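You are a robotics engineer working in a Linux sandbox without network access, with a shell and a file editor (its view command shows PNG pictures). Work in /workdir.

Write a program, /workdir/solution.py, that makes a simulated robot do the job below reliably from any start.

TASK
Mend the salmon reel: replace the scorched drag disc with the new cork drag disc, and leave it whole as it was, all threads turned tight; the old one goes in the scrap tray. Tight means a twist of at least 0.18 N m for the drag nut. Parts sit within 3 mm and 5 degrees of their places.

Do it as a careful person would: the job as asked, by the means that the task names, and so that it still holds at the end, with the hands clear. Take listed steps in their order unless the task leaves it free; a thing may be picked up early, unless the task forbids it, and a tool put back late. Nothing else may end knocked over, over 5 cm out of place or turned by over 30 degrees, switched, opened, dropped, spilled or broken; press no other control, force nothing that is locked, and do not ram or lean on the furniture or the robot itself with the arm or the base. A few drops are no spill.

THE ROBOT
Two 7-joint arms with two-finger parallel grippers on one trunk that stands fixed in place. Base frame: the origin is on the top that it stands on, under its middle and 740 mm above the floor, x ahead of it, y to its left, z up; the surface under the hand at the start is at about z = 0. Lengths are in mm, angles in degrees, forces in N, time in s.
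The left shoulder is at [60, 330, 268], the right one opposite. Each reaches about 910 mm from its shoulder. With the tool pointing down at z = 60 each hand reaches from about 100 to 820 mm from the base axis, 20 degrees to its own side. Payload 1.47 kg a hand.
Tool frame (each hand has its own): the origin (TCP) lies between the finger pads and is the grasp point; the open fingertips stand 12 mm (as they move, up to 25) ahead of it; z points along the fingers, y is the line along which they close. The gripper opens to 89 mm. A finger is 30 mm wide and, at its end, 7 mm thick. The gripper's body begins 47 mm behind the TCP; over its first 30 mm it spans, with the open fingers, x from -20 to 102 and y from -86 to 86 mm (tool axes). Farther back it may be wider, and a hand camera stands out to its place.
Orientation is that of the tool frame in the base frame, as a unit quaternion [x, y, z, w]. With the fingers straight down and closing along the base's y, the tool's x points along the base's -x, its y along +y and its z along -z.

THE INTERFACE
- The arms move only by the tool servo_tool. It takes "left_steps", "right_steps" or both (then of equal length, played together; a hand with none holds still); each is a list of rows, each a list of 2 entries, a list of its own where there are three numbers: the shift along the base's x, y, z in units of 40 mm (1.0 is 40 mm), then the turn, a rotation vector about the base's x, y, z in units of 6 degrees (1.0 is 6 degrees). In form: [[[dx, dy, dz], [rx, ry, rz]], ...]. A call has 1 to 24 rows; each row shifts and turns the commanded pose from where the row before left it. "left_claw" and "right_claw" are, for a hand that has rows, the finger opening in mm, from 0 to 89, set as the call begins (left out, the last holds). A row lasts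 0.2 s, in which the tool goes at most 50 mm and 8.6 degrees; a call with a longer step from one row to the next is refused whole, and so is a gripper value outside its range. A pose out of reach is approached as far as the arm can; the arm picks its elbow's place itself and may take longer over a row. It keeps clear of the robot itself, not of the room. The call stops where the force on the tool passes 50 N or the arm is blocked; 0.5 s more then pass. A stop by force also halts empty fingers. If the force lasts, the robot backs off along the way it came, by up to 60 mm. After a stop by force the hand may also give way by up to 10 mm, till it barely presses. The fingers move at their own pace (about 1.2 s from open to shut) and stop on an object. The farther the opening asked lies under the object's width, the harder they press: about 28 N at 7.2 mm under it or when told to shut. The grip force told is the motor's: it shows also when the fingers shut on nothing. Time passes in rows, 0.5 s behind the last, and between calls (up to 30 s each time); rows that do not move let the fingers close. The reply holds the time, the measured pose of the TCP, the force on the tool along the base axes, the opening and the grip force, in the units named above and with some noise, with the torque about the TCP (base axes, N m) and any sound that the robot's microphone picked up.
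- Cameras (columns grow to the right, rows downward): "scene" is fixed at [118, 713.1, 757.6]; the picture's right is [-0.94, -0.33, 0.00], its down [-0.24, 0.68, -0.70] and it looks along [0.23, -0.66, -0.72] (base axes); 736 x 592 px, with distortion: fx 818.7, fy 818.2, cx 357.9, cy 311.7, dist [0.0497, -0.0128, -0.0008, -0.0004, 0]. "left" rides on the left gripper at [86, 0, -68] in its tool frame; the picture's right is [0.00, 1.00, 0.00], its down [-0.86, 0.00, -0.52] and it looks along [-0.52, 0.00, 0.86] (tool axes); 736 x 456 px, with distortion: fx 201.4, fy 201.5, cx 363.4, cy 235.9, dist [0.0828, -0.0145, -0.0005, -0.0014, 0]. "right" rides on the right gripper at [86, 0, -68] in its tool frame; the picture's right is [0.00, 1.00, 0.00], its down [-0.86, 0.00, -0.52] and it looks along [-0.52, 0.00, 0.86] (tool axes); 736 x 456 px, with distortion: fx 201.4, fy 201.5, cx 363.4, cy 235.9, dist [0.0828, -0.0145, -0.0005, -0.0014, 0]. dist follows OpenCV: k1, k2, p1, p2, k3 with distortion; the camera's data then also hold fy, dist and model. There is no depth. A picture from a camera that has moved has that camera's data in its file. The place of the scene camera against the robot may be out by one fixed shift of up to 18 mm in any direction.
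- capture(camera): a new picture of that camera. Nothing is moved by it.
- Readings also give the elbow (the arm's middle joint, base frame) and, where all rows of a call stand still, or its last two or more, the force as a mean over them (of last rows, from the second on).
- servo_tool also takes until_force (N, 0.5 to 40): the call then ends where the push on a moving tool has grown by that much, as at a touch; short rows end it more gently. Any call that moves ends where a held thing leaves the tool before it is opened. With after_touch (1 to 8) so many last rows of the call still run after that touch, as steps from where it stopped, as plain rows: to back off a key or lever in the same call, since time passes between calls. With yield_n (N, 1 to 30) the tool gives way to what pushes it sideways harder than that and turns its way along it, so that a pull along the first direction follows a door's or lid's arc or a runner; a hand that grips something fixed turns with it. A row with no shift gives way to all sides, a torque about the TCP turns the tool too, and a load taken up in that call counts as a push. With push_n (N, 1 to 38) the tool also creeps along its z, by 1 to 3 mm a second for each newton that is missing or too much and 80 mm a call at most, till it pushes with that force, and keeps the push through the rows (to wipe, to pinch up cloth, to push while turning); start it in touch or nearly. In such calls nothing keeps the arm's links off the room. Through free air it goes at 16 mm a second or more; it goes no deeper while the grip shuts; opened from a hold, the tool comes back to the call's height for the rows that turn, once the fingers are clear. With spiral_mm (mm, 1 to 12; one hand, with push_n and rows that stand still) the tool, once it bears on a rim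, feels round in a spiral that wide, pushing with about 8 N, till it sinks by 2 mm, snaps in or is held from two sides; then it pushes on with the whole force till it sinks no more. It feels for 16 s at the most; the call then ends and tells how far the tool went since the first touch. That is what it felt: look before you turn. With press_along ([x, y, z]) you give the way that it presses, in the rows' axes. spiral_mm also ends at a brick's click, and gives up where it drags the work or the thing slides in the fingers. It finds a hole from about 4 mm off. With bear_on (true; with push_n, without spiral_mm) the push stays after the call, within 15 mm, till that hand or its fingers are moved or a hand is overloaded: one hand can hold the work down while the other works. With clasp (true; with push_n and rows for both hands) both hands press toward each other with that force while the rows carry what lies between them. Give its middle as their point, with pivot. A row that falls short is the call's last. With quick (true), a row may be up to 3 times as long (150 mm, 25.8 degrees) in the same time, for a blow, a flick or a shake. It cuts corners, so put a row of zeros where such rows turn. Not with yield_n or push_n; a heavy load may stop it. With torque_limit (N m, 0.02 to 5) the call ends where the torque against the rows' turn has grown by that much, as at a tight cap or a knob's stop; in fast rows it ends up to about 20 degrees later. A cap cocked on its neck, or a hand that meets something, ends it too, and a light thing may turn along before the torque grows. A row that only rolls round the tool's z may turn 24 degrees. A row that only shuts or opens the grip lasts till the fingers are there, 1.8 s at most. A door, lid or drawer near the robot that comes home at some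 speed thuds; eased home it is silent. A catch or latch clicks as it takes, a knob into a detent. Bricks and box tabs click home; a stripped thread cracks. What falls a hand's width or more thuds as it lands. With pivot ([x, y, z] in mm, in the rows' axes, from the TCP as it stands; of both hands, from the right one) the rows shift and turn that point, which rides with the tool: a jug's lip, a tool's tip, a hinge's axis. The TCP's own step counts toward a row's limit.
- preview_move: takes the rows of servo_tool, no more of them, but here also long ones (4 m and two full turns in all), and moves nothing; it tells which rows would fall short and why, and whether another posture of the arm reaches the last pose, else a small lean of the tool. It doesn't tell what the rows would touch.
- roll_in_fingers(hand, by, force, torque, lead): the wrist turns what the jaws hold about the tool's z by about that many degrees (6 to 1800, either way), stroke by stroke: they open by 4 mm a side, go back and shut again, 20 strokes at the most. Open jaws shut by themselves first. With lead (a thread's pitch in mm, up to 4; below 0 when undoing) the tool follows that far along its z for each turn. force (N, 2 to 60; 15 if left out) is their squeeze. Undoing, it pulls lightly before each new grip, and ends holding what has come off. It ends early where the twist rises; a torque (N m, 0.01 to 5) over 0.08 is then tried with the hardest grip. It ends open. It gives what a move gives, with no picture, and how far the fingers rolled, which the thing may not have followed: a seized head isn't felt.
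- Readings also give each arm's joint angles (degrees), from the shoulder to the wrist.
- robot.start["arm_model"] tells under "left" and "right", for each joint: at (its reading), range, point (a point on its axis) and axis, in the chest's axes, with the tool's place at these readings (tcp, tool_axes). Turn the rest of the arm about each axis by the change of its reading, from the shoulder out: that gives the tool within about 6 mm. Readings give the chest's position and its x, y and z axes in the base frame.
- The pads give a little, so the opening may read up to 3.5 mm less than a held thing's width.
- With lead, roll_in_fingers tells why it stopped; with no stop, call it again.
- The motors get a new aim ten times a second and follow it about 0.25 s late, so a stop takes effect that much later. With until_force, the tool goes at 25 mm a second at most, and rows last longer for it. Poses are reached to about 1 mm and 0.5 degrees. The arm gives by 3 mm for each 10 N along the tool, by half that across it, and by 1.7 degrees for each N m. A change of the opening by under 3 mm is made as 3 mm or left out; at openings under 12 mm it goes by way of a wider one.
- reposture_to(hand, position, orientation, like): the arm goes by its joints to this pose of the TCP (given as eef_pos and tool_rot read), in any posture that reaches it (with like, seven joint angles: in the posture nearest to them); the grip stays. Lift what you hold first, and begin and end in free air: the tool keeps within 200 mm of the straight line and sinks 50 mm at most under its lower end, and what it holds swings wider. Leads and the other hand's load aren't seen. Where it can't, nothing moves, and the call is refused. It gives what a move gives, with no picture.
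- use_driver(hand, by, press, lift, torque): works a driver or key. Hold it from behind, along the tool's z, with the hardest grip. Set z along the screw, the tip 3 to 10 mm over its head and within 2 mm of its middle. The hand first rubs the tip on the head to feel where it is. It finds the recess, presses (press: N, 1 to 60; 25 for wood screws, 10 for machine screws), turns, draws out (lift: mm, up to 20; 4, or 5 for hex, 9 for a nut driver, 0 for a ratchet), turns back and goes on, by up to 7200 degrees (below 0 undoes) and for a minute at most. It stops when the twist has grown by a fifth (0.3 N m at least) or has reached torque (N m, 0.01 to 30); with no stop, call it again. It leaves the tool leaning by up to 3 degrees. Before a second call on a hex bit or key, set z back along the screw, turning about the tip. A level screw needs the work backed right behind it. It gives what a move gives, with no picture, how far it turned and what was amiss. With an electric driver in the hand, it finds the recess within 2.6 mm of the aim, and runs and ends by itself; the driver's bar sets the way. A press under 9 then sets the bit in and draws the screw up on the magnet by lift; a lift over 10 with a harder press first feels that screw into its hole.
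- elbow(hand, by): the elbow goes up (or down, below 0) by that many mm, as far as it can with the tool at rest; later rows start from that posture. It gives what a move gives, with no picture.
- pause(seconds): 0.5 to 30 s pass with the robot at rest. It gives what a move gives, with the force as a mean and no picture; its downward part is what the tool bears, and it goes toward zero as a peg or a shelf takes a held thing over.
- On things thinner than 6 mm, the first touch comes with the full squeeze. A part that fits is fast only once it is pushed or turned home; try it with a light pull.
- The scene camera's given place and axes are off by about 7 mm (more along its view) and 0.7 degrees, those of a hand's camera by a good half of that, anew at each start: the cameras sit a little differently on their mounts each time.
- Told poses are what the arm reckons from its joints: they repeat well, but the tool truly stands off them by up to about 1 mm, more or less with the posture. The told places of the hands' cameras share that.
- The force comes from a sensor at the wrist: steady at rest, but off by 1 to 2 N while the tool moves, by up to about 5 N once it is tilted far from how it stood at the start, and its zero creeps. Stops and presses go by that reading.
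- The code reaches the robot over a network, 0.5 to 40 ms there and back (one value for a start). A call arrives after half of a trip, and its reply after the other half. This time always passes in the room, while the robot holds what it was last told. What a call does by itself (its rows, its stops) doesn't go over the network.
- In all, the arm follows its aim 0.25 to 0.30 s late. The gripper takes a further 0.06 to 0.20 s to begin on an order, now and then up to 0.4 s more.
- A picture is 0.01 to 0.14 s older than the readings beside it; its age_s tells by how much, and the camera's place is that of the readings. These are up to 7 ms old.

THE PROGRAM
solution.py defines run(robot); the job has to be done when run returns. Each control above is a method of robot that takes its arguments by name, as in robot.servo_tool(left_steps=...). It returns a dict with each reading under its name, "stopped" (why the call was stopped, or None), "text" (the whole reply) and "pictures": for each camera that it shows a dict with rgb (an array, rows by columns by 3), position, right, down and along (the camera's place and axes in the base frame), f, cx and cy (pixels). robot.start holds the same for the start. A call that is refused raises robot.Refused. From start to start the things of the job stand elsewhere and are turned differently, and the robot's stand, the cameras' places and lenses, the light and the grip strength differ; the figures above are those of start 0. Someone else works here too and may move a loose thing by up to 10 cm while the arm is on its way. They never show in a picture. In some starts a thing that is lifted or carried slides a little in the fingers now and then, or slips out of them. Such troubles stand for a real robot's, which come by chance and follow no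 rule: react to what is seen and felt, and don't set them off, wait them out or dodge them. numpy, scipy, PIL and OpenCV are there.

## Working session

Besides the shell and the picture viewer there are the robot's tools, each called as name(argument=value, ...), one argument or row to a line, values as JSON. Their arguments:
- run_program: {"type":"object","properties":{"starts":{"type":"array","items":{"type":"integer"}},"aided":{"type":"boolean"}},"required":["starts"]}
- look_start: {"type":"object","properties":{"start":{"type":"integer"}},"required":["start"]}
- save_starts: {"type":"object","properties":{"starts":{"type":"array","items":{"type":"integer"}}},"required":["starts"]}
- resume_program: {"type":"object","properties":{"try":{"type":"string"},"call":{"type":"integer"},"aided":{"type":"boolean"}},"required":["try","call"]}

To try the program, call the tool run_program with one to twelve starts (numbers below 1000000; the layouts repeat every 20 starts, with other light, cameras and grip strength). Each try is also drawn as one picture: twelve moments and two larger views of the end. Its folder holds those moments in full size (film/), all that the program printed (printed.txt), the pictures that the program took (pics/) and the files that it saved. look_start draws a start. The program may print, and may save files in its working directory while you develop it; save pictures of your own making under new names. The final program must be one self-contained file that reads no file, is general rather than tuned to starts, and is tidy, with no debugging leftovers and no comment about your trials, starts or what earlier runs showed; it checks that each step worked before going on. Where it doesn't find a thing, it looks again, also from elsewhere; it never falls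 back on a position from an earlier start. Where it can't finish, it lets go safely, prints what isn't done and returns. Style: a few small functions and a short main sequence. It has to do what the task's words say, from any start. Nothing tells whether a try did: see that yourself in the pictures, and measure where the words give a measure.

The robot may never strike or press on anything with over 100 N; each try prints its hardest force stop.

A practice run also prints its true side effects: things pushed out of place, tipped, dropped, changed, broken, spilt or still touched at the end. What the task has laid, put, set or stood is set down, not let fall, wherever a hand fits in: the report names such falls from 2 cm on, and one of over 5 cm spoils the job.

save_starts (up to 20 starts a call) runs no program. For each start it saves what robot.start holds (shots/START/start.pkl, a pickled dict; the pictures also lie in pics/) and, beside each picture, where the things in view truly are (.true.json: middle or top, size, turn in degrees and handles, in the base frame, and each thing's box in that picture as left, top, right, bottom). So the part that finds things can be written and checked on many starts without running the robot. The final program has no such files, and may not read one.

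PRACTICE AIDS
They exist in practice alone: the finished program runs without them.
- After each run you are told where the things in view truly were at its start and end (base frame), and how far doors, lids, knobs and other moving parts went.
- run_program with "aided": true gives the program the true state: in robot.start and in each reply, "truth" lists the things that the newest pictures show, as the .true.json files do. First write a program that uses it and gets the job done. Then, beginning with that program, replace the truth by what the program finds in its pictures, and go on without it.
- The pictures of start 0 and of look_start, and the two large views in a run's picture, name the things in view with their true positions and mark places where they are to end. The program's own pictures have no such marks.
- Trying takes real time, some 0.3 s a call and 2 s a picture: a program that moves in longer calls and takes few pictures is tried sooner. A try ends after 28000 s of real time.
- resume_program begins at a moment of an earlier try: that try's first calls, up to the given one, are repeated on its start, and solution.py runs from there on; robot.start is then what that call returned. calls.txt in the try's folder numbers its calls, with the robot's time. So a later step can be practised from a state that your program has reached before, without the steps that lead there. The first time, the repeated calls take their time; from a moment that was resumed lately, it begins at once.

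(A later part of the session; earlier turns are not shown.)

run_program(
  starts=[100,101,102,103,104,105,106,107,108,109,110,111],
  aided=false,
)

```text
start 100: the program ran to its end; ended at 1014 s after 502 calls; force stops 0; side effects: none; picture: runs/047_start100/film.png
truly, at the start (base frame, mm): cork drag disc middle [279.0, 314.0, 18.0], turned -116.0 degrees; reel spool middle [260.0, 100.0, 64.0], turned -90.0 degrees; thrust collar middle [260.0, 100.0, 84.0], turned -90.0 degrees; drag nut middle [260.0, 100.0, 101.0], turned -90.0 degrees; reel scrap top [330.0, -210.0, 4.0], turned -90.0 degrees; reel leaflet middle [493.0, 119.0, 133.0], turned -100.0 degrees; disc rest middle [279.0, 314.0, 7.0], turned -116.0 degrees; scrap tray middle [330.0, -210.0, 11.0], turned -90.0 degrees
truly, at the end (base frame, mm): cork drag disc middle [260.0, 100.0, 37.0], turned -114.0 degrees; reel spool middle [260.0, 100.0, 65.0], turned -90.0 degrees; thrust collar middle [260.0, 100.0, 84.0], turned -112.0 degrees; drag nut middle [260.0, 100.0, 101.0], turned 62.0 degrees; scorched drag disc middle [331.0, -211.0, 9.0], turned -92.0 degrees; reel scrap top [330.0, -210.0, 4.0], turned -90.0 degrees; reel leaflet middle [493.0, 119.0, 133.0], turned -100.0 degrees; disc rest middle [279.0, 314.0, 7.0], turned -116.0 degrees; scrap tray middle [330.0, -210.0, 11.0], turned -90.0 degrees
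The spool has slipped out of the fingers.
The reel is mended.

start 101: the program ran to its end; ended at 972 s after 474 calls; force stops 0; side effects: none; picture: runs/047_start101/film.png
truly, at the start (base frame, mm): cork drag disc middle [180.0, 285.0, 18.0], turned -66.0 degrees; reel spool middle [260.0, 100.0, 64.0], turned -90.0 degrees; thrust collar middle [260.0, 100.0, 84.0], turned -90.0 degrees; drag nut middle [260.0, 100.0, 101.0], turned -90.0 degrees; reel scrap top [330.0, -210.0, 4.0], turned -90.0 degrees; reel leaflet middle [538.0, 12.0, 133.0], turned -102.0 degrees; scrap tray middle [330.0, -210.0, 11.0], turned -90.0 degrees; disc rest middle [180.0, 285.0, 7.0], turned -66.0 degrees
truly, at the end (base frame, mm): cork drag disc middle [260.0, 100.0, 37.0], turned -137.0 degrees; reel spool middle [260.0, 100.0, 65.0], turned -92.0 degrees; thrust collar middle [260.0, 100.0, 84.0], turned -91.0 degrees; drag nut middle [260.0, 100.0, 101.0], turned 47.0 degrees; scorched drag disc middle [332.0, -210.0, 9.0], turned -91.0 degrees; reel scrap top [330.0, -210.0, 4.0], turned -90.0 degrees; disc rest middle [180.0, 285.0, 7.0], turned -66.0 degrees; reel leaflet middle [538.0, 12.0, 133.0], turned -102.0 degrees; scrap tray middle [330.0, -210.0, 11.0], turned -90.0 degrees
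The reel is mended.

start 102: the program ran to its end; ended at 979 s after 495 calls; force stops 0; side effects: none; picture: runs/047_start102/film.png
truly, at the start (base frame, mm): cork drag disc middle [187.0, 292.0, 18.0], turned -107.0 degrees; reel spool middle [210.0, 50.0, 64.0], turned -90.0 degrees; thrust collar middle [210.0, 50.0, 84.0], turned -90.0 degrees; drag nut middle [210.0, 50.0, 101.0], turned -90.0 degrees; reel scrap top [280.0, -260.0, 4.0], turned -90.0 degrees; reel leaflet middle [487.0, 59.0, 133.0], turned -90.0 degrees; disc rest middle [187.0, 292.0, 7.0], turned -107.0 degrees; scrap tray middle [280.0, -260.0, 11.0], turned -90.0 degrees
truly, at the end (base frame, mm): cork drag disc middle [210.0, 50.0, 37.0], turned -180.0 degrees; reel spool middle [210.0, 50.0, 65.0], turned -90.0 degrees; drag nut middle [210.0, 50.0, 101.0], turned 56.0 degrees; scorched drag disc middle [281.0, -263.0, 9.0], turned -89.0 degrees; reel scrap top [280.0, -260.0, 4.0], turned -90.0 degrees; reel leaflet middle [487.0, 59.0, 133.0], turned -90.0 degrees; disc rest middle [187.0, 292.0, 7.0], turned -107.0 degrees; scrap tray middle [280.0, -260.0, 11.0], turned -90.0 degrees
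The reel is mended.

start 103: the program ran to its end; ended at 277 s after 200 calls; force stops 0; side effects: none; picture: runs/047_start103/film.png
truly, at the start (base frame, mm): cork drag disc middle [114.0, 107.0, 18.0], turned -89.0 degrees; reel spool middle [260.0, 0.0, 64.0], turned -90.0 degrees; thrust collar middle [260.0, 0.0, 84.0], turned -90.0 degrees; drag nut middle [260.0, 0.0, 101.0], turned -90.0 degrees; reel scrap top [330.0, -310.0, 4.0], turned -90.0 degrees; scrap tray middle [330.0, -310.0, 11.0], turned -90.0 degrees; reel leaflet middle [582.0, -9.0, 133.0], turned -78.0 degrees; disc rest middle [114.0, 107.0, 7.0], turned -89.0 degrees
truly, at the end (base frame, mm): cork drag disc middle [114.0, 107.0, 18.0], turned -89.0 degrees; reel spool middle [260.0, 0.0, 65.0], turned -90.0 degrees; thrust collar middle [260.0, 0.0, 85.0], turned -90.0 degrees; drag nut middle [171.0, -520.0, 12.0], turned 165.0 degrees; reel scrap top [330.0, -310.0, 4.0], turned -90.0 degrees; scrap tray middle [330.0, -310.0, 11.0], turned -90.0 degrees
Stopped: there is no room to put the drag nut aside. Not done: take off the drag nut; take off the thrust collar; take off the spool; put the scorched disc in the tray; fit the cork disc; put back the spool; put back the thrust collar; screw the drag nut tight.

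start 104: the program ran to its end; ended at 980 s after 495 calls; force stops 0; side effects: none; picture: runs/047_start104/film.png
truly, at the start (base frame, mm): cork drag disc middle [118.0, 171.0, 18.0], turned -122.0 degrees; reel spool middle [160.0, -50.0, 64.0], turned -90.0 degrees; thrust collar middle [160.0, -50.0, 84.0], turned -90.0 degrees; drag nut middle [160.0, -50.0, 101.0], turned -90.0 degrees; reel scrap top [230.0, -360.0, 4.0], turned -90.0 degrees; reel leaflet middle [446.0, -10.0, 133.0], turned -81.0 degrees; scrap tray middle [230.0, -360.0, 11.0], turned -90.0 degrees
truly, at the end (base frame, mm): cork drag disc middle [160.0, -50.0, 37.0], turned -139.0 degrees; reel spool middle [160.0, -50.0, 65.0], turned -90.0 degrees; thrust collar middle [160.0, -50.0, 84.0], turned -89.0 degrees; drag nut middle [160.0, -50.0, 101.0], turned 56.0 degrees; scorched drag disc middle [231.0, -359.0, 9.0], turned 171.0 degrees; reel scrap top [230.0, -360.0, 4.0], turned -90.0 degrees; reel leaflet middle [446.0, -10.0, 133.0], turned -81.0 degrees; disc rest middle [119.0, 171.0, 7.0], turned -122.0 degrees; scrap tray middle [230.0, -360.0, 11.0], turned -90.0 degrees
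The reel is mended.

start 105: the program ran to its end; ended at 1024 s after 522 calls; force stops 0; side effects: none; picture: runs/047_start105/film.png
truly, at the start (base frame, mm): cork drag disc middle [97.0, 211.0, 18.0], turned -59.0 degrees; reel spool middle [210.0, 50.0, 64.0], turned -90.0 degrees; thrust collar middle [210.0, 50.0, 84.0], turned -90.0 degrees; drag nut middle [210.0, 50.0, 101.0], turned -90.0 degrees; reel scrap top [280.0, -260.0, 4.0], turned -90.0 degrees; reel leaflet middle [520.0, 152.0, 133.0], turned -95.0 degrees; scrap tray middle [280.0, -260.0, 11.0], turned -90.0 degrees; disc rest middle [97.0, 211.0, 7.0], turned -59.0 degrees
truly, at the end (base frame, mm): cork drag disc middle [210.0, 50.0, 37.0], turned -76.0 degrees; reel spool middle [210.0, 50.0, 65.0], turned -90.0 degrees; thrust collar middle [210.0, 50.0, 84.0], turned -90.0 degrees; drag nut middle [210.0, 50.0, 101.0], turned 50.0 degrees; scorched drag disc middle [281.0, -261.0, 9.0], turned -88.0 degrees; reel scrap top [280.0, -260.0, 4.0], turned -90.0 degrees; disc rest middle [97.0, 211.0, 7.0], turned -59.0 degrees; reel leaflet middle [520.0, 152.0, 133.0], turned -95.0 degrees; scrap tray middle [280.0, -260.0, 11.0], turned -90.0 degrees
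The reel is mended.

start 106: the program ran to its end; ended at 1038 s after 372 calls; force stops 0; side effects: none; picture: runs/047_start106/film.png
truly, at the start (base frame, mm): cork drag disc middle [193.0, 204.0, 18.0], turned -87.0 degrees; reel spool middle [160.0, 50.0, 64.0], turned -90.0 degrees; drag nut middle [160.0, 50.0, 101.0], turned -90.0 degrees; reel scrap top [230.0, -260.0, 4.0], turned -90.0 degrees; reel leaflet middle [485.0, -56.0, 133.0], turned -99.0 degrees; disc rest middle [193.0, 204.0, 7.0], turned -87.0 degrees; scrap tray middle [230.0, -260.0, 11.0], turned -90.0 degrees
truly, at the end (base frame, mm): cork drag disc middle [160.0, 50.0, 37.0], turned -44.0 degrees; reel spool middle [195.0, -127.0, 24.0], turned -136.0 degrees; thrust collar middle [323.0, -491.0, 5.0], turned -90.0 degrees; drag nut middle [251.0, -432.0, 12.0], turned 63.0 degrees; scorched drag disc middle [229.0, -261.0, 9.0], turned -91.0 degrees; reel scrap top [230.0, -260.0, 4.0], turned -90.0 degrees; scrap tray middle [230.0, -260.0, 11.0], turned -90.0 degrees; reel leaflet middle [485.0, -56.0, 133.0], turned -99.0 degrees; disc rest middle [193.0, 204.0, 7.0], turned -87.0 degrees
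Stopped: there is no room to put the spool aside. Not done: put back the spool; put back the thrust collar; screw the drag nut tight.

start 107: the program ran to its end; ended at 1000 s after 498 calls; force stops 0; side effects: none; picture: runs/047_start107/film.png
truly, at the start (base frame, mm): cork drag disc middle [65.0, 188.0, 18.0], turned -60.0 degrees; reel spool middle [210.0, 0.0, 64.0], turned -90.0 degrees; thrust collar middle [210.0, 0.0, 84.0], turned -90.0 degrees; drag nut middle [210.0, 0.0, 101.0], turned -90.0 degrees; reel scrap top [280.0, -310.0, 4.0], turned -90.0 degrees; reel leaflet middle [512.0, 48.0, 133.0], turned -106.0 degrees; scrap tray middle [280.0, -310.0, 11.0], turned -90.0 degrees
truly, at the end (base frame, mm): cork drag disc middle [210.0, 0.0, 37.0], turned -62.0 degrees; reel spool middle [210.0, 0.0, 65.0], turned -85.0 degrees; thrust collar middle [210.0, 0.0, 84.0], turned -91.0 degrees; drag nut middle [210.0, 0.0, 101.0], turned 52.0 degrees; scorched drag disc middle [282.0, -310.0, 9.0], turned -89.0 degrees; reel scrap top [280.0, -310.0, 4.0], turned -90.0 degrees; reel leaflet middle [512.0, 48.0, 133.0], turned -106.0 degrees; disc rest middle [65.0, 188.0, 7.0], turned -60.0 degrees; scrap tray middle [280.0, -310.0, 11.0], turned -90.0 degrees
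The reel is mended.

start 108: the program ran to its end; ended at 789 s after 393 calls; force stops 0; side effects: none; picture: runs/047_start108/film.png
truly, at the start (base frame, mm): cork drag disc middle [231.0, 158.0, 18.0], turned -78.0 degrees; reel spool middle [210.0, -50.0, 64.0], turned -90.0 degrees; thrust collar middle [210.0, -50.0, 84.0], turned -90.0 degrees; drag nut middle [210.0, -50.0, 101.0], turned -90.0 degrees; reel scrap top [280.0, -360.0, 4.0], turned -90.0 degrees; reel leaflet middle [477.0, 56.0, 133.0], turned -81.0 degrees; scrap tray middle [280.0, -360.0, 11.0], turned -90.0 degrees; disc rest middle [231.0, 158.0, 7.0], turned -78.0 degrees
truly, at the end (base frame, mm): cork drag disc middle [210.0, -50.0, 37.0], turned -75.0 degrees; reel spool middle [382.0, -199.0, 23.0], turned 58.0 degrees; thrust collar middle [300.0, -521.0, 5.0], turned -90.0 degrees; drag nut middle [209.0, -492.0, 12.0], turned 69.0 degrees; scorched drag disc middle [280.0, -361.0, 9.0], turned -91.0 degrees; reel scrap top [280.0, -360.0, 4.0], turned -90.0 degrees; scrap tray middle [280.0, -360.0, 11.0], turned -90.0 degrees
The spool has slipped out of the fingers.
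Stopped: the spool is nowhere to be seen. Not done: put back the spool; put back the thrust collar; screw the drag nut tight.

start 109: the program ran to its end; ended at 1012 s after 481 calls; force stops 0; side effects: none; picture: runs/047_start109/film.png
truly, at the start (base frame, mm): cork drag disc middle [190.0, 267.0, 18.0], turned -60.0 degrees; reel spool middle [260.0, 0.0, 64.0], turned -90.0 degrees; thrust collar middle [260.0, 0.0, 84.0], turned -90.0 degrees; drag nut middle [260.0, 0.0, 101.0], turned -90.0 degrees; reel scrap top [330.0, -310.0, 4.0], turned -90.0 degrees; reel leaflet middle [541.0, 3.0, 133.0], turned -83.0 degrees; scrap tray middle [330.0, -310.0, 11.0], turned -90.0 degrees; disc rest middle [190.0, 267.0, 7.0], turned -60.0 degrees
truly, at the end (base frame, mm): cork drag disc middle [260.0, 0.0, 37.0], turned -134.0 degrees; reel spool middle [260.0, 0.0, 65.0], turned -91.0 degrees; thrust collar middle [260.0, 0.0, 84.0], turned -90.0 degrees; drag nut middle [260.0, 0.0, 101.0], turned 48.0 degrees; scorched drag disc middle [332.0, -310.0, 9.0], turned -91.0 degrees; reel scrap top [330.0, -310.0, 4.0], turned -90.0 degrees; reel leaflet middle [541.0, 3.0, 133.0], turned -83.0 degrees; disc rest middle [190.0, 267.0, 7.0], turned -60.0 degrees; scrap tray middle [330.0, -310.0, 11.0], turned -90.0 degrees
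The reel is mended.

start 110: the program ran to its end; ended at 961 s after 486 calls; force stops 0; side effects: none; picture: runs/047_start110/film.png
truly, at the start (base frame, mm): cork drag disc middle [215.0, 408.0, 18.0], turned -114.0 degrees; reel spool middle [160.0, 150.0, 64.0], turned -90.0 degrees; drag nut middle [160.0, 150.0, 101.0], turned -90.0 degrees; reel scrap top [230.0, -160.0, 4.0], turned -90.0 degrees; reel leaflet middle [479.0, 127.0, 133.0], turned -80.0 degrees; disc rest middle [215.0, 408.0, 7.0], turned -114.0 degrees; scrap tray middle [230.0, -160.0, 11.0], turned -90.0 degrees
truly, at the end (base frame, mm): cork drag disc middle [160.0, 150.0, 37.0], turned 134.0 degrees; reel spool middle [160.0, 150.0, 65.0], turned -90.0 degrees; drag nut middle [160.0, 150.0, 101.0], turned 69.0 degrees; scorched drag disc middle [231.0, -162.0, 9.0], turned -97.0 degrees; reel scrap top [230.0, -160.0, 4.0], turned -90.0 degrees; reel leaflet middle [479.0, 127.0, 133.0], turned -80.0 degrees; disc rest middle [215.0, 408.0, 7.0], turned -114.0 degrees; scrap tray middle [230.0, -160.0, 11.0], turned -90.0 degrees
The reel is mended.

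start 111: the program ran to its end; ended at 982 s after 489 calls; force stops 0; side effects: none; picture: runs/047_start111/film.png
truly, at the start (base frame, mm): cork drag disc middle [235.0, 441.0, 18.0], turned -104.0 degrees; reel spool middle [160.0, 150.0, 64.0], turned -90.0 degrees; thrust collar middle [160.0, 150.0, 84.0], turned -90.0 degrees; drag nut middle [160.0, 150.0, 101.0], turned -90.0 degrees; reel scrap top [230.0, -160.0, 4.0], turned -90.0 degrees; reel leaflet middle [399.0, 216.0, 133.0], turned -89.0 degrees; disc rest middle [235.0, 441.0, 7.0], turned -104.0 degrees; scrap tray middle [230.0, -160.0, 11.0], turned -90.0 degrees
truly, at the end (base frame, mm): cork drag disc middle [160.0, 150.0, 37.0], turned -104.0 degrees; reel spool middle [160.0, 150.0, 65.0], turned -90.0 degrees; thrust collar middle [160.0, 150.0, 84.0], turned -90.0 degrees; drag nut middle [160.0, 150.0, 101.0], turned 55.0 degrees; scorched drag disc middle [231.0, -159.0, 9.0], turned -89.0 degrees; reel scrap top [230.0, -160.0, 4.0], turned -90.0 degrees; reel leaflet middle [399.0, 216.0, 133.0], turned -89.0 degrees; disc rest middle [235.0, 441.0, 7.0], turned -104.0 degrees; scrap tray middle [230.0, -160.0, 11.0], turned -90.0 degrees
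The reel is mended.
```

```bash
cd /workdir; tail -22 runs/047_start103/log.txt | cut -c1-200; echo; grep -v "travel/\|out of reach\|locate/" runs/047_start106/log.txt | tail -42 | cut -c1-220; echo; grep -B14 -A3 "slipped" runs/047_start108/log.txt | cut -c1-200; echo; grep -B8 -A1 "slipped" runs/047_start100/log.txt | cut -c1-200; grep "== locate ('spool" runs/047_start100/log.txt
```

```text
      > right hand out of reach, approached as far as the arm can: row 1 (row 1: the arm would meet the robot's body; short by 5.0 mm and 0.0 degrees)
184   243 r follow/move/swing_elbow            [ 244.5 -255.5   64.9] e[92.9 -0.3] f[ 0.3 -0.7 -0.4] t0.01 w34.6 j[50, -50, -44, 179, -43, 51, -44] 
185   245 r carry/follow/move                  [ 259.7 -343.3   64.9] e[88.2  0.1] f[ 0.2 -0.7 -0.2] t0.0 w34.6 j[32, -55, -53, 178, -52, 56, -58] 
186   246 r carry/follow/lift_elbow            [ 259.4 -342.8   64.3] e[88.2 -0. ] f[ 0.3 -0.4 -0.4] t0.01 w34.6 j[8, -43, -19, 181, -19, 42, -80] 
      > right hand out of reach, approached as far as the arm can: row 1
187   249 r carry/follow/move                  [ 248.8 -440.7   66.1] e[89.9 -0.3] f[ 0.6 -0.4 -0.1] t-0.01 w34.6 j[-8, -38, -33, 176, -30, 42, -101] 
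188   250 r carry/follow/lift_elbow            [ 248.9 -440.3   66. ] e[90.  -0.3] f[ 0.2 -0.4  0.1] t0.0 w34.6 j[-12, -37, -26, 177, -24, 40, -105] 
      > right hand out of reach, approached as far as the arm can: row 1
189   253 r put_aside/set_down/feel            [ 249.1 -440.4   42.5] e[90.  -0.3] f[ 0.4 -0.5  0.5] t0.0 w34.6 j[-12, -29, -28, 178, -26, 32, -104] the force on the tool changed by as much
190   255 r put_aside/carry/feel               [ 248.6 -440.1   65.4] e[90.  -0.3] f[ 0.4 -0.4 -1.1] t0.0 w34.6 j[-12, -37, -26, 177, -24, 40, -104] 
191   257 r carry/follow/move                  [ 348.2 -488.    65.3] e[90.  -0.1] f[ 0.3 -0.2 -0.5] t0.0 w34.6 j[2, -10, -32, 157, -10, 32, -112] 
192   258 r carry/follow/lift_elbow            [ 348.  -488.    65.1] e[90.  -0.2] f[ 0.2 -0.3 -0.6] t0.0 w34.6 j[2, -10, -32, 157, -10, 32, -112] 
      > right hand out of reach, approached as far as the arm can: row 1
193   261 r put_aside/set_down/feel            [ 348.3 -488.3   42.3] e[90.  -0.2] f[ 0.4 -0.4  0.3] t0.01 w34.6 j[4, -4, -33, 158, -5, 26, -115] the force on the tool changed by as much
194   263 r put_aside/carry/feel               [ 347.7 -488.4   65.4] e[90.  -0.2] f[-0.1 -0.3 -1. ] t0.0 w34.6 j[2, -10, -32, 157, -10, 32, -112] 
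195   266 r put_aside/carry/follow             [ 347.8 -488.1   65.6] e[-148.9   -0.5] f[ 0.6  0.  -0.2] t0.0 w34.6 j[-25, -8, -4, 157, -2, 31, 122] 
196   270 r carry/follow/move                  [ 170.3 -518.2   65.1] e[179.7  -0.3] f[ 0.6 -0.1 -0.2] t0.01 w34.6 j[-50, -36, -14, 178, -14, 38, 130] 
197   273 r put_aside/set_down/feel            [ 170.4 -518.9   42.4] e[179.8  -0.3] f[0.4 0.  0.3] t0.0 w34.6 j[-50, -28, -14, 179, -15, 30, 130] the force on the tool changed by as much
Stopped: there is no room to put the drag nut aside. Not done: take off the drag nut; take off the thrust collar; take off the spool; put the scorched disc in the tray; fit the cork disc; put back the
198   274 r withdraw/put_down/feel             [ 170.4 -519.    42.4] e[179.8  -0.3] f[ 0.4 -0.2 -0.1] t0.01 w34.6 j[-50, -28, -14, 179, -14, 30, 130] the force on the tool changed by as much
199   275 r put_down/let_go/grip               [ 170.4 -519.    42.4] e[179.8  -0.3] f[ 0.3 -0.1  0. ] t0.0 w46.9 j[-50, -28, -14, 179, -15, 30, 130] 
200   277 r withdraw/rise/move                 [ 169.8 -517.9  260.1] e[179.8  -0.3] f[ 0.4 -0.1  0.1] t0.0 w46.9 j[-48, -55, -8, 153, -7, 82, 129] 

336   711 r pick_up/take/move                  [209.6 -99.1  52.7] e[89.4  0.1] f[-0.4 -0.1  0.5] t0.01 w44.0 j[40, -17, 20, 168, 12, 29, -40] 
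337   713 r take/close_on/grip                 [209.5 -99.   52.7] e[89.4  0.1] f[-0.7  0.1  0.4] t0.02 w28.0 j[40, -17, 20, 168, 12, 29, -40] 
338   715 r fit/carry/feel                     [209.2 -98.3  88.6] e[89.4  0.1] f[-0.3  0.4 -1.2] t0.01 w28.0 j[41, -25, 18, 166, 12, 39, -41] 
339   716 r carry/follow/move                  [205.7 -89.2  88.7] e[89.4  0.1] f[-0.3 -0.2 -1.3] t0.01 w28.0 j[42, -24, 20, 165, 12, 39, -39] 
340   717 r carry/follow/move                  [201.4 -73.4 112.6] e[90.6 -0. ] f[ 0.  -0.3 -1.6] t0.01 w28.0 j[43, -26, 20, 161, 12, 44, -39] 
341   719 r carry/follow/move                  [183.9 -19.  113. ] e[91.6  0.2] f[-0.4  0.2 -1.1] t0.01 w28.0 j[43, -17, 26, 153, 10, 42, -31] 
342   721 r carry/follow/move                  [181.3 -14.2 152. ] e[91.6  0.2] f[-0.4 -0.1 -1.3] t0.01 w28.0 j[44, -21, 25, 150, 11, 51, -32] 
343   723 r carry/follow/move                  [159.6  50.1 166.5] e[91.   0.3] f[-2.5 -4.2  7. ] t0.01 w25.5 j[44, -12, 31, 138, 7, 52, -21] 
344   724 r carry/follow/lift_elbow            [159.5  50.6 166.5] e[91.   0.2] f[-1.6 -4.   6.4] t0.0 w26.0 j[44, -12, 31, 138, 7, 52, -21] 
345   724 r new/slide_on/move                  [160.1  51.6 166.5] e[90.9  0. ] f[-3.  -4.9 15.4] t0.0 w26.0 j[44, -11, 31, 138, 7, 52, -21] 
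346   725 r new/slide_on/move                  [159.9  49.9 162.3] e[91.  0.] f[-3.3 -4.9 15.6] t0.01 w26.0 j[44, -11, 31, 139, 7, 51, -22] 
347   726 r new/slide_on/feel                  [160.1  49.1 162.2] e[90.9 -0.2] f[-0.4  0.  -1.2] t0.01 w25.5 j[44, -12, 31, 139, 8, 51, -22] the force on the tool changed by as much
348   743 r fit/new/slide_on                   [158.4  37.8 152.9] e[90.6 -0.1] f[-0.3  0.3 -1. ] t0.01 w25.5 j[44, -13, 31, 142, 8, 49, -22] it sank and bears again, or is held from
      > the right tool went since the first touch: [-2.6, -11.0, -8.3]
349   744 r new/slide_on/feel                  [158.4  37.9 153. ] e[90.6 -0.1] f[-0.1  0.1 -1.4] t0.01 w25.5 j[44, -13, 31, 142, 8, 49, -22] the force on the tool changed by as much
350   757 r fit/new/slide_on                   [151.6  33.1 153.6] e[90.  -0.2] f[-1.3 -2.7  8. ] t0.01 w26.0 j[45, -15, 31, 143, 9, 49, -21] 
      > the right tool went since the first touch: [-6.8, -5.1, 0.9]
351   758 r new/slide_on/feel                  [151.5  32.6 153.7] e[90.  -0.1] f[-0.3  0.1 -0.8] t0.01 w26.0 j[45, -15, 31, 143, 9, 50, -21] the force on the tool changed by as much
352   775 r fit/new/slide_on                   [148.5  34.4 149.5] e[90.5 -2.2] f[-0.7 -0.1  0.7] t0.01 w26.0 j[45, -16, 31, 146, 10, 46, -22] 
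      > the right tool went since the first touch: [-3.5, 0.6, -3.9]
   == slide_on ('spool', False, array([-10.2, -13.3,  55.9]))
353   777 r put_aside/carry/feel               [148.7  34.6 163.1] e[90.5 -2.2] f[-0.3  0.1 -1.3] t0.01 w26.0 j[45, -17, 31, 144, 11, 49, -22] 
354   778 r carry/follow/move                  [170.3 -14.7 163.2] e[79.6 -2.1] f[-0.4 -0.1 -1.9] t0.01 w26.0 j[44, -26, 26, 151, 15, 51, -21] 
355   780 r carry/follow/move                  [172.7 -21.4 113. ] e[78.5 -2.2] f[-0.2  0.  -1.7] t0.02 w26.0 j[44, -20, 28, 156, 15, 40, -20] 
356   781 r carry/follow/move                  [197.1 -73.7 112.6] e[64.7 -2.2] f[-0.1  0.1 -1.5] t0.02 w26.0 j[40, -29, 24, 163, 17, 42, -16] 
357   782 r carry/follow/move                  [202.6 -87.5  91.1] e[60.8 -2.3] f[-0.5  0.  -1.4] t0.02 w26.0 j[39, -27, 24, 166, 18, 38, -14] 
358   783 r carry/follow/move                  [ 208.7 -100.4   89. ] e[57.  -1.9] f[ 0.1 -0.1 -1.3] t0.01 w26.0 j[37, -28, 24, 168, 18, 38, -12] 
359   784 r carry/follow/lift_elbow            [ 208.6 -100.2   89.1] e[57.1 -1.9] f[ 0.  -0.2 -1.3] t0.01 w26.0 j[37, -28, 24, 168, 18, 38, -12] 
360   787 r put_aside/set_down/feel            [ 208.9 -100.6   69.8] e[57.1 -2. ] f[-0.1  0.  -1.3] t0.02 w26.0 j[37, -24, 24, 169, 18, 32, -12] the force on the tool changed by as much
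361   789 r put_aside/shed_disc/feel           [ 208.7 -100.6   81.7] e[57.1 -2. ] f[-0.2  0.1 -1.7] t0.01 w26.0 j[37, -27, 24, 168, 18, 36, -12] 
362   820 r fit/put_aside/shed_disc            [ 208.6 -100.8   81.4] e[57.1 -2. ] f[-0.1 -0.2 -1.6] t0.02 w26.0 j[37, -27, 24, 168, 18, 36, -12] 
363   850 r fit/put_aside/shed_disc            [ 208.6 -100.8   81.5] e[57.1 -2. ] f[-0.2 -0.1 -1.5] t0.01 w26.0 j[37, -27, 24, 168, 18, 36, -12] 
364   880 r fit/put_aside/shed_disc            [ 208.6 -100.8   81.4] e[57.1 -2. ] f[ 0.1  0.  -1.6] t0.01 w26.0 j[37, -27, 24, 168, 18, 36, -12] 
365   911 r fit/put_aside/shed_disc            [ 208.6 -100.8   81.4] e[57.1 -2. ] f[ 0.   0.  -1.6] t0.01 w26.0 j[37, -27, 24, 168, 18, 36, -12] 
366   942 r fit/put_aside/shed_disc            [ 208.6 -100.8   81.4] e[57.1 -2. ] f[ 0.  -0.1 -1.5] t0.01 w26.0 j[37, -27, 24, 168, 18, 36, -12] 
367   972 r fit/put_aside/shed_disc            [ 208.6 -100.8   81.4] e[57.1 -2. ] f[-0.1 -0.1 -1.6] t0.01 w26.0 j[37, -27, 24, 168, 18, 36, -12] 
368  1002 r fit/put_aside/shed_disc            [ 208.6 -100.8   81.4] e[57.1 -2. ] f[-0.1  0.  -1.7] t0.01 w26.0 j[37, -27, 24, 168, 18, 36, -12] 
369  1033 r fit/put_aside/shed_disc            [ 208.6 -100.8   81.5] e[57.1 -2. ] f[-0.1  0.  -1.6] t0.01 w26.0 j[37, -27, 24, 168, 18, 36, -12] 
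Stopped: there is no room to put the spool aside. Not done: put back the spool; put back the thrust collar; screw the drag nut tight.
370  1035 r withdraw/put_down/feel             [ 209.  -100.4   69.8] e[57.1 -2. ] f[-0.7 -1.2  2.7] t0.03 w26.0 j[37, -24, 24, 169, 18, 32, -12] the force on the tool changed by as much
371  1036 r put_down/let_go/grip               [ 208.9 -100.5   69.8] e[57.2 -2. ] f[-0.2 -0.3  0.1] t0.01 w38.5 j[37, -24, 24, 169, 18, 32, -12] 
372  1038 r withdraw/rise/move                 [ 208.6 -100.6  259.5] e[57.2 -2. ] f[ 0.   0.1 -0.1] t0.01 w38.5 j[36, -45, 16, 148, 12, 74, -12] 

323   696 r pick_up/take/feel                  [ 260.4 -200.5   51.3] e[91.  -0.1] f[ 0.4  0.  -0.1] t-0.01 w44.0 j[49, -26, -22, 174, -18, 31, -46] 
324   697 r pick_up/take/move                  [ 259.5 -201.1   53. ] e[91.  -0.2] f[ 0.4  0.1 -0.7] t-0.01 w44.0 j[49, -27, -22, 174, -18, 32, -46] 
325   699 r take/close_on/grip                 [ 259.5 -201.1   53. ] e[91.  -0.1] f[ 0.5  0.1 -0.7] t-0.01 w28.1 j[49, -27, -22, 174, -18, 32, -46] 
326   701 r fit/carry/feel                     [ 258.5 -200.9   89.7] e[91.  -0.2] f[ 0.4  0.  -2.3] t-0.02 w28.1 j[49, -37, -20, 173, -17, 44, -46] 
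327   702 r carry/follow/move                  [ 255.4 -187.4   88.3] e[91.6 -0.1] f[ 0.4 -0.1 -2. ] t-0.01 w28.1 j[51, -35, -18, 172, -16, 42, -44] 
328   703 r carry/follow/move                  [ 250.3 -173.5  111.4] e[91.6 -0.1] f[ 0.2 -0.1 -1.9] t-0.01 w28.1 j[54, -38, -18, 169, -14, 49, -42] 
329   704 r carry/follow/move                  [ 231.7 -118.4  113.2] e[92.4 -0.1] f[ 0.3 -0.5 -1.7] t-0.01 w28.1 j[62, -30, -12, 165, -8, 45, -36] 
330   706 r carry/follow/move                  [ 232.  -113.1  153.1] e[92.5 -0.6] f[ 0.6 -0.3 -2. ] t-0.01 w28.1 j[62, -35, -11, 161, -7, 54, -35] 
331   708 r carry/follow/move                  [209.8 -47.7 170.2] e[90.1  0.4] f[-1.3 -3.9 10.8] t0.01 w27.6 j[66, -25, -4, 151, -2, 54, -26] 
332   709 r carry/follow/move                  [210.9 -49.7 166. ] e[90.2 -0.1] f[-1.7 -4.7 13.1] t-0.02 w27.6 j[66, -26, -4, 152, -2, 54, -27] 
333   709 r new/slide_on/move                  [209.5 -49.  162.9] e[90.2 -0.1] f[-2.9 -4.3 15.1] t0.0 w27.2 j[66, -25, -4, 152, -2, 53, -27] 
334   711 r new/slide_on/feel                  [210.2 -50.2 162.1] e[90.1 -0.2] f[ 0.3 -0.2 -1.9] t-0.01 w26.8 j[66, -25, -4, 153, -2, 53, -27] the force on the tool changed by as much
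335   727 r fit/new/slide_on                   [211.3 -45.2 150.6] e[89.8 -0.2] f[ 0.4 -0.5 -0.5] t-0.01 w15.9 j[65, -23, -3, 153, -1, 50, -27] the held thing left the tool; the comman
      > the right tool went since the first touch: [1.2, 4.7, -8.4]
The spool has slipped out of the fingers.
336   729 r bring/grip                         [211.3 -45.2 150.6] e[89.8 -0.2] f[ 0.3 -0.5 -0.5] t-0.01 w44.0 j[65, -23, -3, 153, -1, 50, -27] 
337   730 r travel/rise/move                   [211.5 -45.  164.9] e[89.8 -0.2] f[ 0.  -0.1 -0.8] t-0.01 w44.0 j[65, -24, -3, 152, -1, 53, -27] 
338   730 r travel/follow/move                 [210.6 -49.2 165.3] e[89.8  0.1] f[ 0.  -0.1  0. ] t-0.01 w44.0 j[65, -25, -3, 152, -2, 53, -27] 

217   301 r travel/follow/lift_elbow           [260.5  99.3 370.8] e[89.8  0.1] f[0.2 0.1 0.2] t0.02 w34.0 j[40, 0, 25, 94, 0, 86, -25] 
      > right hand out of reach, approached as far as the arm can: row 1
218   304 r take_from_spindle/travel/move      [259.5 100.9 164.6] e[90.3 -0.1] f[0.2 0.  0.3] t0.02 w34.0 j[40, 6, 26, 122, -3, 53, -23] 
219   305 r take_from_spindle/take/move        [259.8 101.  124.1] e[90.3 -0.1] f[0.3 0.  0.5] t0.02 w43.9 j[40, 10, 25, 124, -5, 47, -21] 
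220   308 r take_from_spindle/take/feel        [260.3  99.2  92. ] e[90.3 -0.1] f[0.2 0.1 0.7] t0.01 w43.9 j[41, 13, 24, 126, -8, 42, -20] the force on the tool changed by as much
221   309 r take_from_spindle/take/move        [259.7 100.2  94. ] e[90.3 -0.1] f[ 0.3 -0.1  0.4] t0.02 w43.9 j[41, 13, 24, 126, -8, 42, -20] 
222   311 r take/close_on/grip                 [260.  100.2  93.9] e[90.3 -0.1] f[ 1.3 -0.1  0.3] t0.01 w28.1 j[41, 13, 24, 126, -8, 42, -20] 
223   312 r take_from_spindle/shed_disc/feel   [260.1 100.  106.2] e[90.3 -0.1] f[0.  0.  0.3] t0.01 w16.1 j[41, 12, 25, 126, -7, 44, -20] the held thing left the tool; the comman
The spool has slipped out of the fingers.
224   314 r take_off/bring/grip                [260.2 100.  106.2] e[90.3 -0.1] f[0.  0.  0.2] t0.01 w43.9 j[41, 12, 25, 126, -7, 44, -20] 
   == locate ('spool', np.True_, array([202.2, -47.8,   0. ]))
   == locate ('spool', np.True_, array([127. , -32.8,   0. ]))
```

```bash
cd /workdir; grep -n "" runs/047_start103/log.txt | grep -v "out of reach" | sed -n '/unscrew/,$p' | tail -52 | head -38 | cut -c1-210; echo; grep "put_aside/set_down" runs/047_start10[0-2]/log.txt | cut -c1-120; grep -B7 "put_aside/carry" runs/047_start101/log.txt | head -12 | cut -c1-200
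```

```text
173:150   190 r unscrew/regrip_nut/grip            [259.9  -0.5 126.1] e[90.5  0.2] f[ 0.7 -0.2 -0.1] t-0.01 w50.5 j[34, -8, 25, 143, 5, 44, -35] 
174:151   192 r take_from_spindle/unscrew/regrip_nut [260.2   0.1 128.2] e[-75.6  -0.1] f[ 0.2 -0.7 -0.1] t0.0 w50.5 j[19, -9, 40, 143, 8, 45, 128] 
175:152   193 r unscrew/regrip_nut/lift_elbow      [260.2   0.1 128. ] e[-75.5  -0.2] f[ 0.1 -0.6 -0.1] t0.0 w50.5 j[19, -9, 40, 143, 8, 45, 128] 
177:153   194 r unscrew/regrip_nut/move            [259.3   0.3 125.3] e[-75.    0.2] f[ 0.5 -0.4 -0.1] t0.01 w50.5 j[19, -9, 40, 143, 9, 44, 127] 
178:154   195 r regrip_nut/close_on/grip           [259.5   0.4 125.3] e[-75.    0.2] f[ 1.2 -0.4  0.2] t0.0 w34.6 j[19, -9, 40, 143, 9, 44, 127] 
179:155   197 r pick_up/take_from_spindle/unscrew  [260.   -1.1 126. ] e[89.8  0.4] f[ 2.7 -4.2 -5.1] t-0.04 w34.6 j[34, -8, 25, 143, 5, 45, -35] 
180:156   199 r unscrew/regrip_nut/grip            [260.   -1.2 125.9] e[90.2  0.3] f[ 0.5 -0.5 -0.5] t0.0 w50.5 j[34, -8, 25, 143, 5, 45, -35] 
181:157   202 r take_from_spindle/unscrew/regrip_nut [259.5   0.2 128.3] e[-75.3   0.1] f[ 0.2 -0.4  0. ] t0.0 w50.5 j[19, -10, 40, 143, 9, 44, 128] 
182:158   202 r unscrew/regrip_nut/lift_elbow      [259.4   0.3 127.8] e[-75.3   0.1] f[ 0.5 -0.3 -0.2] t0.0 w50.5 j[19, -10, 40, 143, 9, 44, 128] 
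184:159   203 r unscrew/regrip_nut/move            [259.9   0.6 125.2] e[-74.9   0.1] f[ 0.8 -0.2 -0.2] t0.0 w50.5 j[19, -9, 40, 143, 8, 44, 127] 
185:160   205 r regrip_nut/close_on/grip           [259.7   0.1 124.9] e[-75.   0.] f[ 1.  -0.4 -0.1] t0.0 w35.6 j[19, -9, 40, 143, 8, 44, 128] 
186:161   207 r pick_up/take_from_spindle/unscrew  [259.7  -0.5 125.7] e[90.2  0.1] f[ 3.2  2.9 -4.3] t-0.02 w35.6 j[34, -8, 25, 143, 4, 44, -35] 
187:162   208 r unscrew/regrip_nut/grip            [259.7  -0.4 125.6] e[90.4  0.1] f[ 0.2 -0.5  0.1] t0.0 w50.5 j[34, -8, 25, 143, 4, 44, -35] 
188:163   210 r take_from_spindle/unscrew/regrip_nut [260.1  -0.4 128.7] e[-75.5   0.1] f[ 0.4 -0.4 -0.2] t0.01 w50.5 j[19, -10, 40, 143, 9, 45, 127] 
189:164   211 r unscrew/regrip_nut/lift_elbow      [259.5  -0.  128.8] e[-75.5   0.1] f[ 0.5 -0.3 -0.3] t0.0 w50.5 j[19, -10, 40, 143, 9, 45, 128] 
191:165   212 r unscrew/regrip_nut/move            [259.7  -0.1 125.2] e[-75.    0.1] f[ 0.6 -0.1  0.4] t0.0 w50.5 j[19, -9, 40, 143, 8, 44, 127] 
192:166   214 r regrip_nut/close_on/grip           [259.8  -0.1 125.3] e[-75.    0.1] f[ 0.9 -0.4  0.4] t-0.01 w34.6 j[19, -9, 40, 143, 8, 44, 127] 
193:167   216 r pick_up/take_from_spindle/unscrew  [259.6  -0.5 126. ] e[90.2  0.2] f[ 1.4 -0.6 -3.1] t-0.01 w34.6 j[34, -8, 25, 143, 4, 44, -35] 
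194:168   217 r unscrew/regrip_nut/grip            [259.8  -0.1 127.7] e[90.2  0.2] f[ 0.6 -0.3 -0.1] t-0.01 w50.5 j[34, -8, 25, 143, 5, 45, -35] 
195:169   219 r take_from_spindle/unscrew/regrip_nut [260.   -0.4 127.1] e[-75.5   0. ] f[ 0.4 -0.6  0. ] t0.01 w50.5 j[19, -9, 40, 143, 8, 45, 128] 
196:170   220 r unscrew/regrip_nut/lift_elbow      [259.9  -0.3 127.1] e[-75.1   0. ] f[ 0.5 -0.6  0. ] t0.0 w50.5 j[19, -9, 40, 143, 8, 45, 127] 
198:171   221 r unscrew/regrip_nut/move            [260.   -0.3 125.6] e[-75.1   0. ] f[ 0.4 -0.5  0.1] t0.01 w50.5 j[19, -9, 40, 143, 8, 45, 127] 
199:172   222 r regrip_nut/close_on/grip           [260.   -0.3 125.7] e[-75.1   0. ] f[ 0.3 -0.8  0.5] t0.01 w35.6 j[19, -9, 40, 143, 8, 45, 127] 
200:173   224 r pick_up/take_from_spindle/unscrew  [259.9  -0.2 137.3] e[89.7  0.1] f[ 0.3 -0.2 -0.2] t0.0 w35.6 j[35, -9, 24, 142, 5, 46, -35] 
201:174   226 r take_from_spindle/unscrew/feel     [259.9  -0.  144. ] e[89.8 -0. ] f[ 0.3 -0.3 -0.3] t0.0 w35.6 j[35, -10, 24, 142, 5, 48, -35] 
202:175   228 r carry/follow/move                  [235.3 -61.5 140.7] e[90.8  0.1] f[ 0.  -0.5 -0.7] t-0.01 w35.6 j[37, -23, 20, 154, 11, 49, -43] 
203:176   230 r carry/follow/move                  [ 215.7 -110.1   90.1] e[90.4 -0.2] f[ 0.4 -0.8 -0.2] t0.0 w35.6 j[38, -28, 19, 167, 14, 40, -45] 
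204:177   230 r carry/follow/move                  [ 212.  -119.2   89.2] e[90.8  0.3] f[ 0.2 -0.4 -0.1] t0.0 w35.6 j[39, -30, 18, 169, 14, 41, -46] 
205:178   232 r carry/follow/move                  [ 206.  -134.8   66. ] e[90.4 -0.1] f[ 0.5 -0.4 -0.2] t0.0 w34.6 j[40, -29, 18, 173, 15, 35, -47] 
206:179   232 r carry/follow/move                  [ 201.  -149.    65.8] e[89.8 -0.3] f[ 0.9  0.  -0.3] t0.0 w34.6 j[40, -33, 16, 176, 16, 37, -48] 
207:180   236 r put_aside/set_down/feel            [ 201.6 -148.8   42.5] e[89.8 -0.3] f[ 0.3 -0.5  0.4] t0.01 w34.6 j[40, -25, 17, 176, 16, 29, -48] the force on the tool changed by as much
208:181   238 r put_aside/carry/feel               [ 200.6 -148.7   65.2] e[89.8 -0.3] f[ 0.6 -0.1 -0.6] t0.0 w34.6 j[40, -32, 16, 176, 15, 37, -48] 
209:182   240 r carry/follow/move                  [ 242.7 -249.6   64.4] e[92.8  0.1] f[ 0.6 -0.5 -0.5] t0.0 w34.6 j[13, -43, 18, 181, 18, 42, -80] 
210:183   241 r carry/follow/move                  [ 244.1 -256.1   64.7] e[92.8 -0.1] f[ 0.6 -0.4 -0.5] t-0.01 w34.6 j[8, -45, 23, 181, 24, 44, -86] 
212:184   243 r follow/move/swing_elbow            [ 244.5 -255.5   64.9] e[92.9 -0.3] f[ 0.3 -0.7 -0.4] t0.01 w34.6 j[50, -50, -44, 179, -43, 51, -44] 
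213:185   245 r carry/follow/move                  [ 259.7 -343.3   64.9] e[88.2  0.1] f[ 0.2 -0.7 -0.2] t0.0 w34.6 j[32, -55, -53, 178, -52, 56, -58] 
214:186   246 r carry/follow/lift_elbow            [ 259.4 -342.8   64.3] e[88.2 -0. ] f[ 0.3 -0.4 -0.4] t0.01 w34.6 j[8, -43, -19, 181, -19, 42, -80] 
216:187   249 r carry/follow/move                  [ 248.8 -440.7   66.1] e[89.9 -0.3] f[ 0.6 -0.4 -0.1] t-0.01 w34.6 j[-8, -38, -33, 176, -30, 42, -101] 

runs/047_start100/log.txt:184   245 r put_aside/set_down/feel            [ 206.5 -158.4   28.7] e[90.3 -0.2] f[ 0.4 -0.1
runs/047_start100/log.txt:206   286 r put_aside/set_down/feel            [ 275.8 -345.4   26.1] e[89.8  0. ] f[0.2 0.1 0
runs/047_start100/log.txt:249   585 r put_aside/set_down/feel            [202.6 -47.3  53.5] e[90.2  0.1] f[ 0.1  0.  -1
runs/047_start101/log.txt:185   243 r put_aside/set_down/feel            [201.6 -52.4  28.8] e[90.2  0. ] f[ 0.1 -0.4  1
runs/047_start101/log.txt:207   279 r put_aside/set_down/feel            [ 203.8 -141.8   26. ] e[89.7 -0.2] f[ 0.2 -0.1
runs/047_start101/log.txt:237   560 r put_aside/set_down/feel            [314.6 -47.9  53.1] e[90.3 -0.4] f[ 0.4 -0.6 -1
runs/047_start102/log.txt:186   250 r put_aside/set_down/feel            [ 263.6 -401.7   28.6] e[89.8 -0.3] f[-0.2  0. 
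runs/047_start102/log.txt:216   299 r put_aside/set_down/feel            [ 206.  -488.7   26.8] e[90.2  0. ] f[0.1 0.  0
runs/047_start102/log.txt:250   587 r put_aside/set_down/feel            [ 264.6 -101.4   52.7] e[89.7 -0.1] f[ 0.  -0.7
194   256 r travel/follow/lift_elbow           [261.4 100.8 369.8] e[89.8  0. ] f[ 0.  -0.4  0.5] t0.0 w47.2 j[32, 0, 33, 93, 0, 87, -25] 
      > right hand out of reach, approached as far as the arm can: row 1
195   257 r take_from_spindle/travel/move      [260.7  99.4 166.1] e[89.8 -0.2] f[ 0.2 -0.4  0.6] t0.01 w47.2 j[33, 6, 33, 122, -4, 53, -22] 
196   259 r take_from_spindle/take/move        [260.   99.6 136.5] e[89.8 -0.2] f[-0.3 -0.5  0.4] t0.01 w38.5 j[33, 9, 32, 124, -6, 49, -20] 
197   262 r take_from_spindle/take/feel        [261.7  99.7 105.1] e[89.8 -0.2] f[-0.3 -0.2  0.7] t0.01 w38.5 j[34, 12, 31, 126, -9, 44, -18] 
198   262 r take_from_spindle/take/move        [261.6  99.4 105.9] e[89.8 -0.2] f[-0.2 -0.1  0.7] t0.0 w38.5 j[34, 12, 32, 126, -9, 44, -18] 
199   264 r take/close_on/grip                 [260.7 100.  106.3] e[89.8 -0.2] f[-1.8  1.3  0.5] t0.0 w22.0 j[34, 12, 32, 126, -9, 44, -18] 
200   266 r put_aside/carry/feel               [261.1  99.5 137. ] e[89.8 -0.2] f[ 0.  -0.5  0.2] t0.01 w22.0 j[33, 9, 32, 124, -6, 49, -20] 
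--
224   363 r pick_up/take_from_spindle/shed_disc [260.3 100.2 104.6] e[90.2 -0.4] f[-0.4 -0.2 -1.9] t0.0 w28.0 j[64, 11, 2, 126, 0, 43, -25] 
225   394 r pick_up/take_from_spindle/shed_disc [260.3 100.2 104.7] e[90.2 -0.3] f[-0.2 -0.6 -1.6] t0.0 w28.0 j[64, 11, 2, 126, 0, 43, -25] 
226   424 r pick_up/take_from_spindle/shed_disc [260.3 100.2 104.7] e[90.2 -0.3] f[-0.2 -0.6 -1.7] t0.0 w28.0 j[64, 11, 2, 126, 0, 43, -25] 
```

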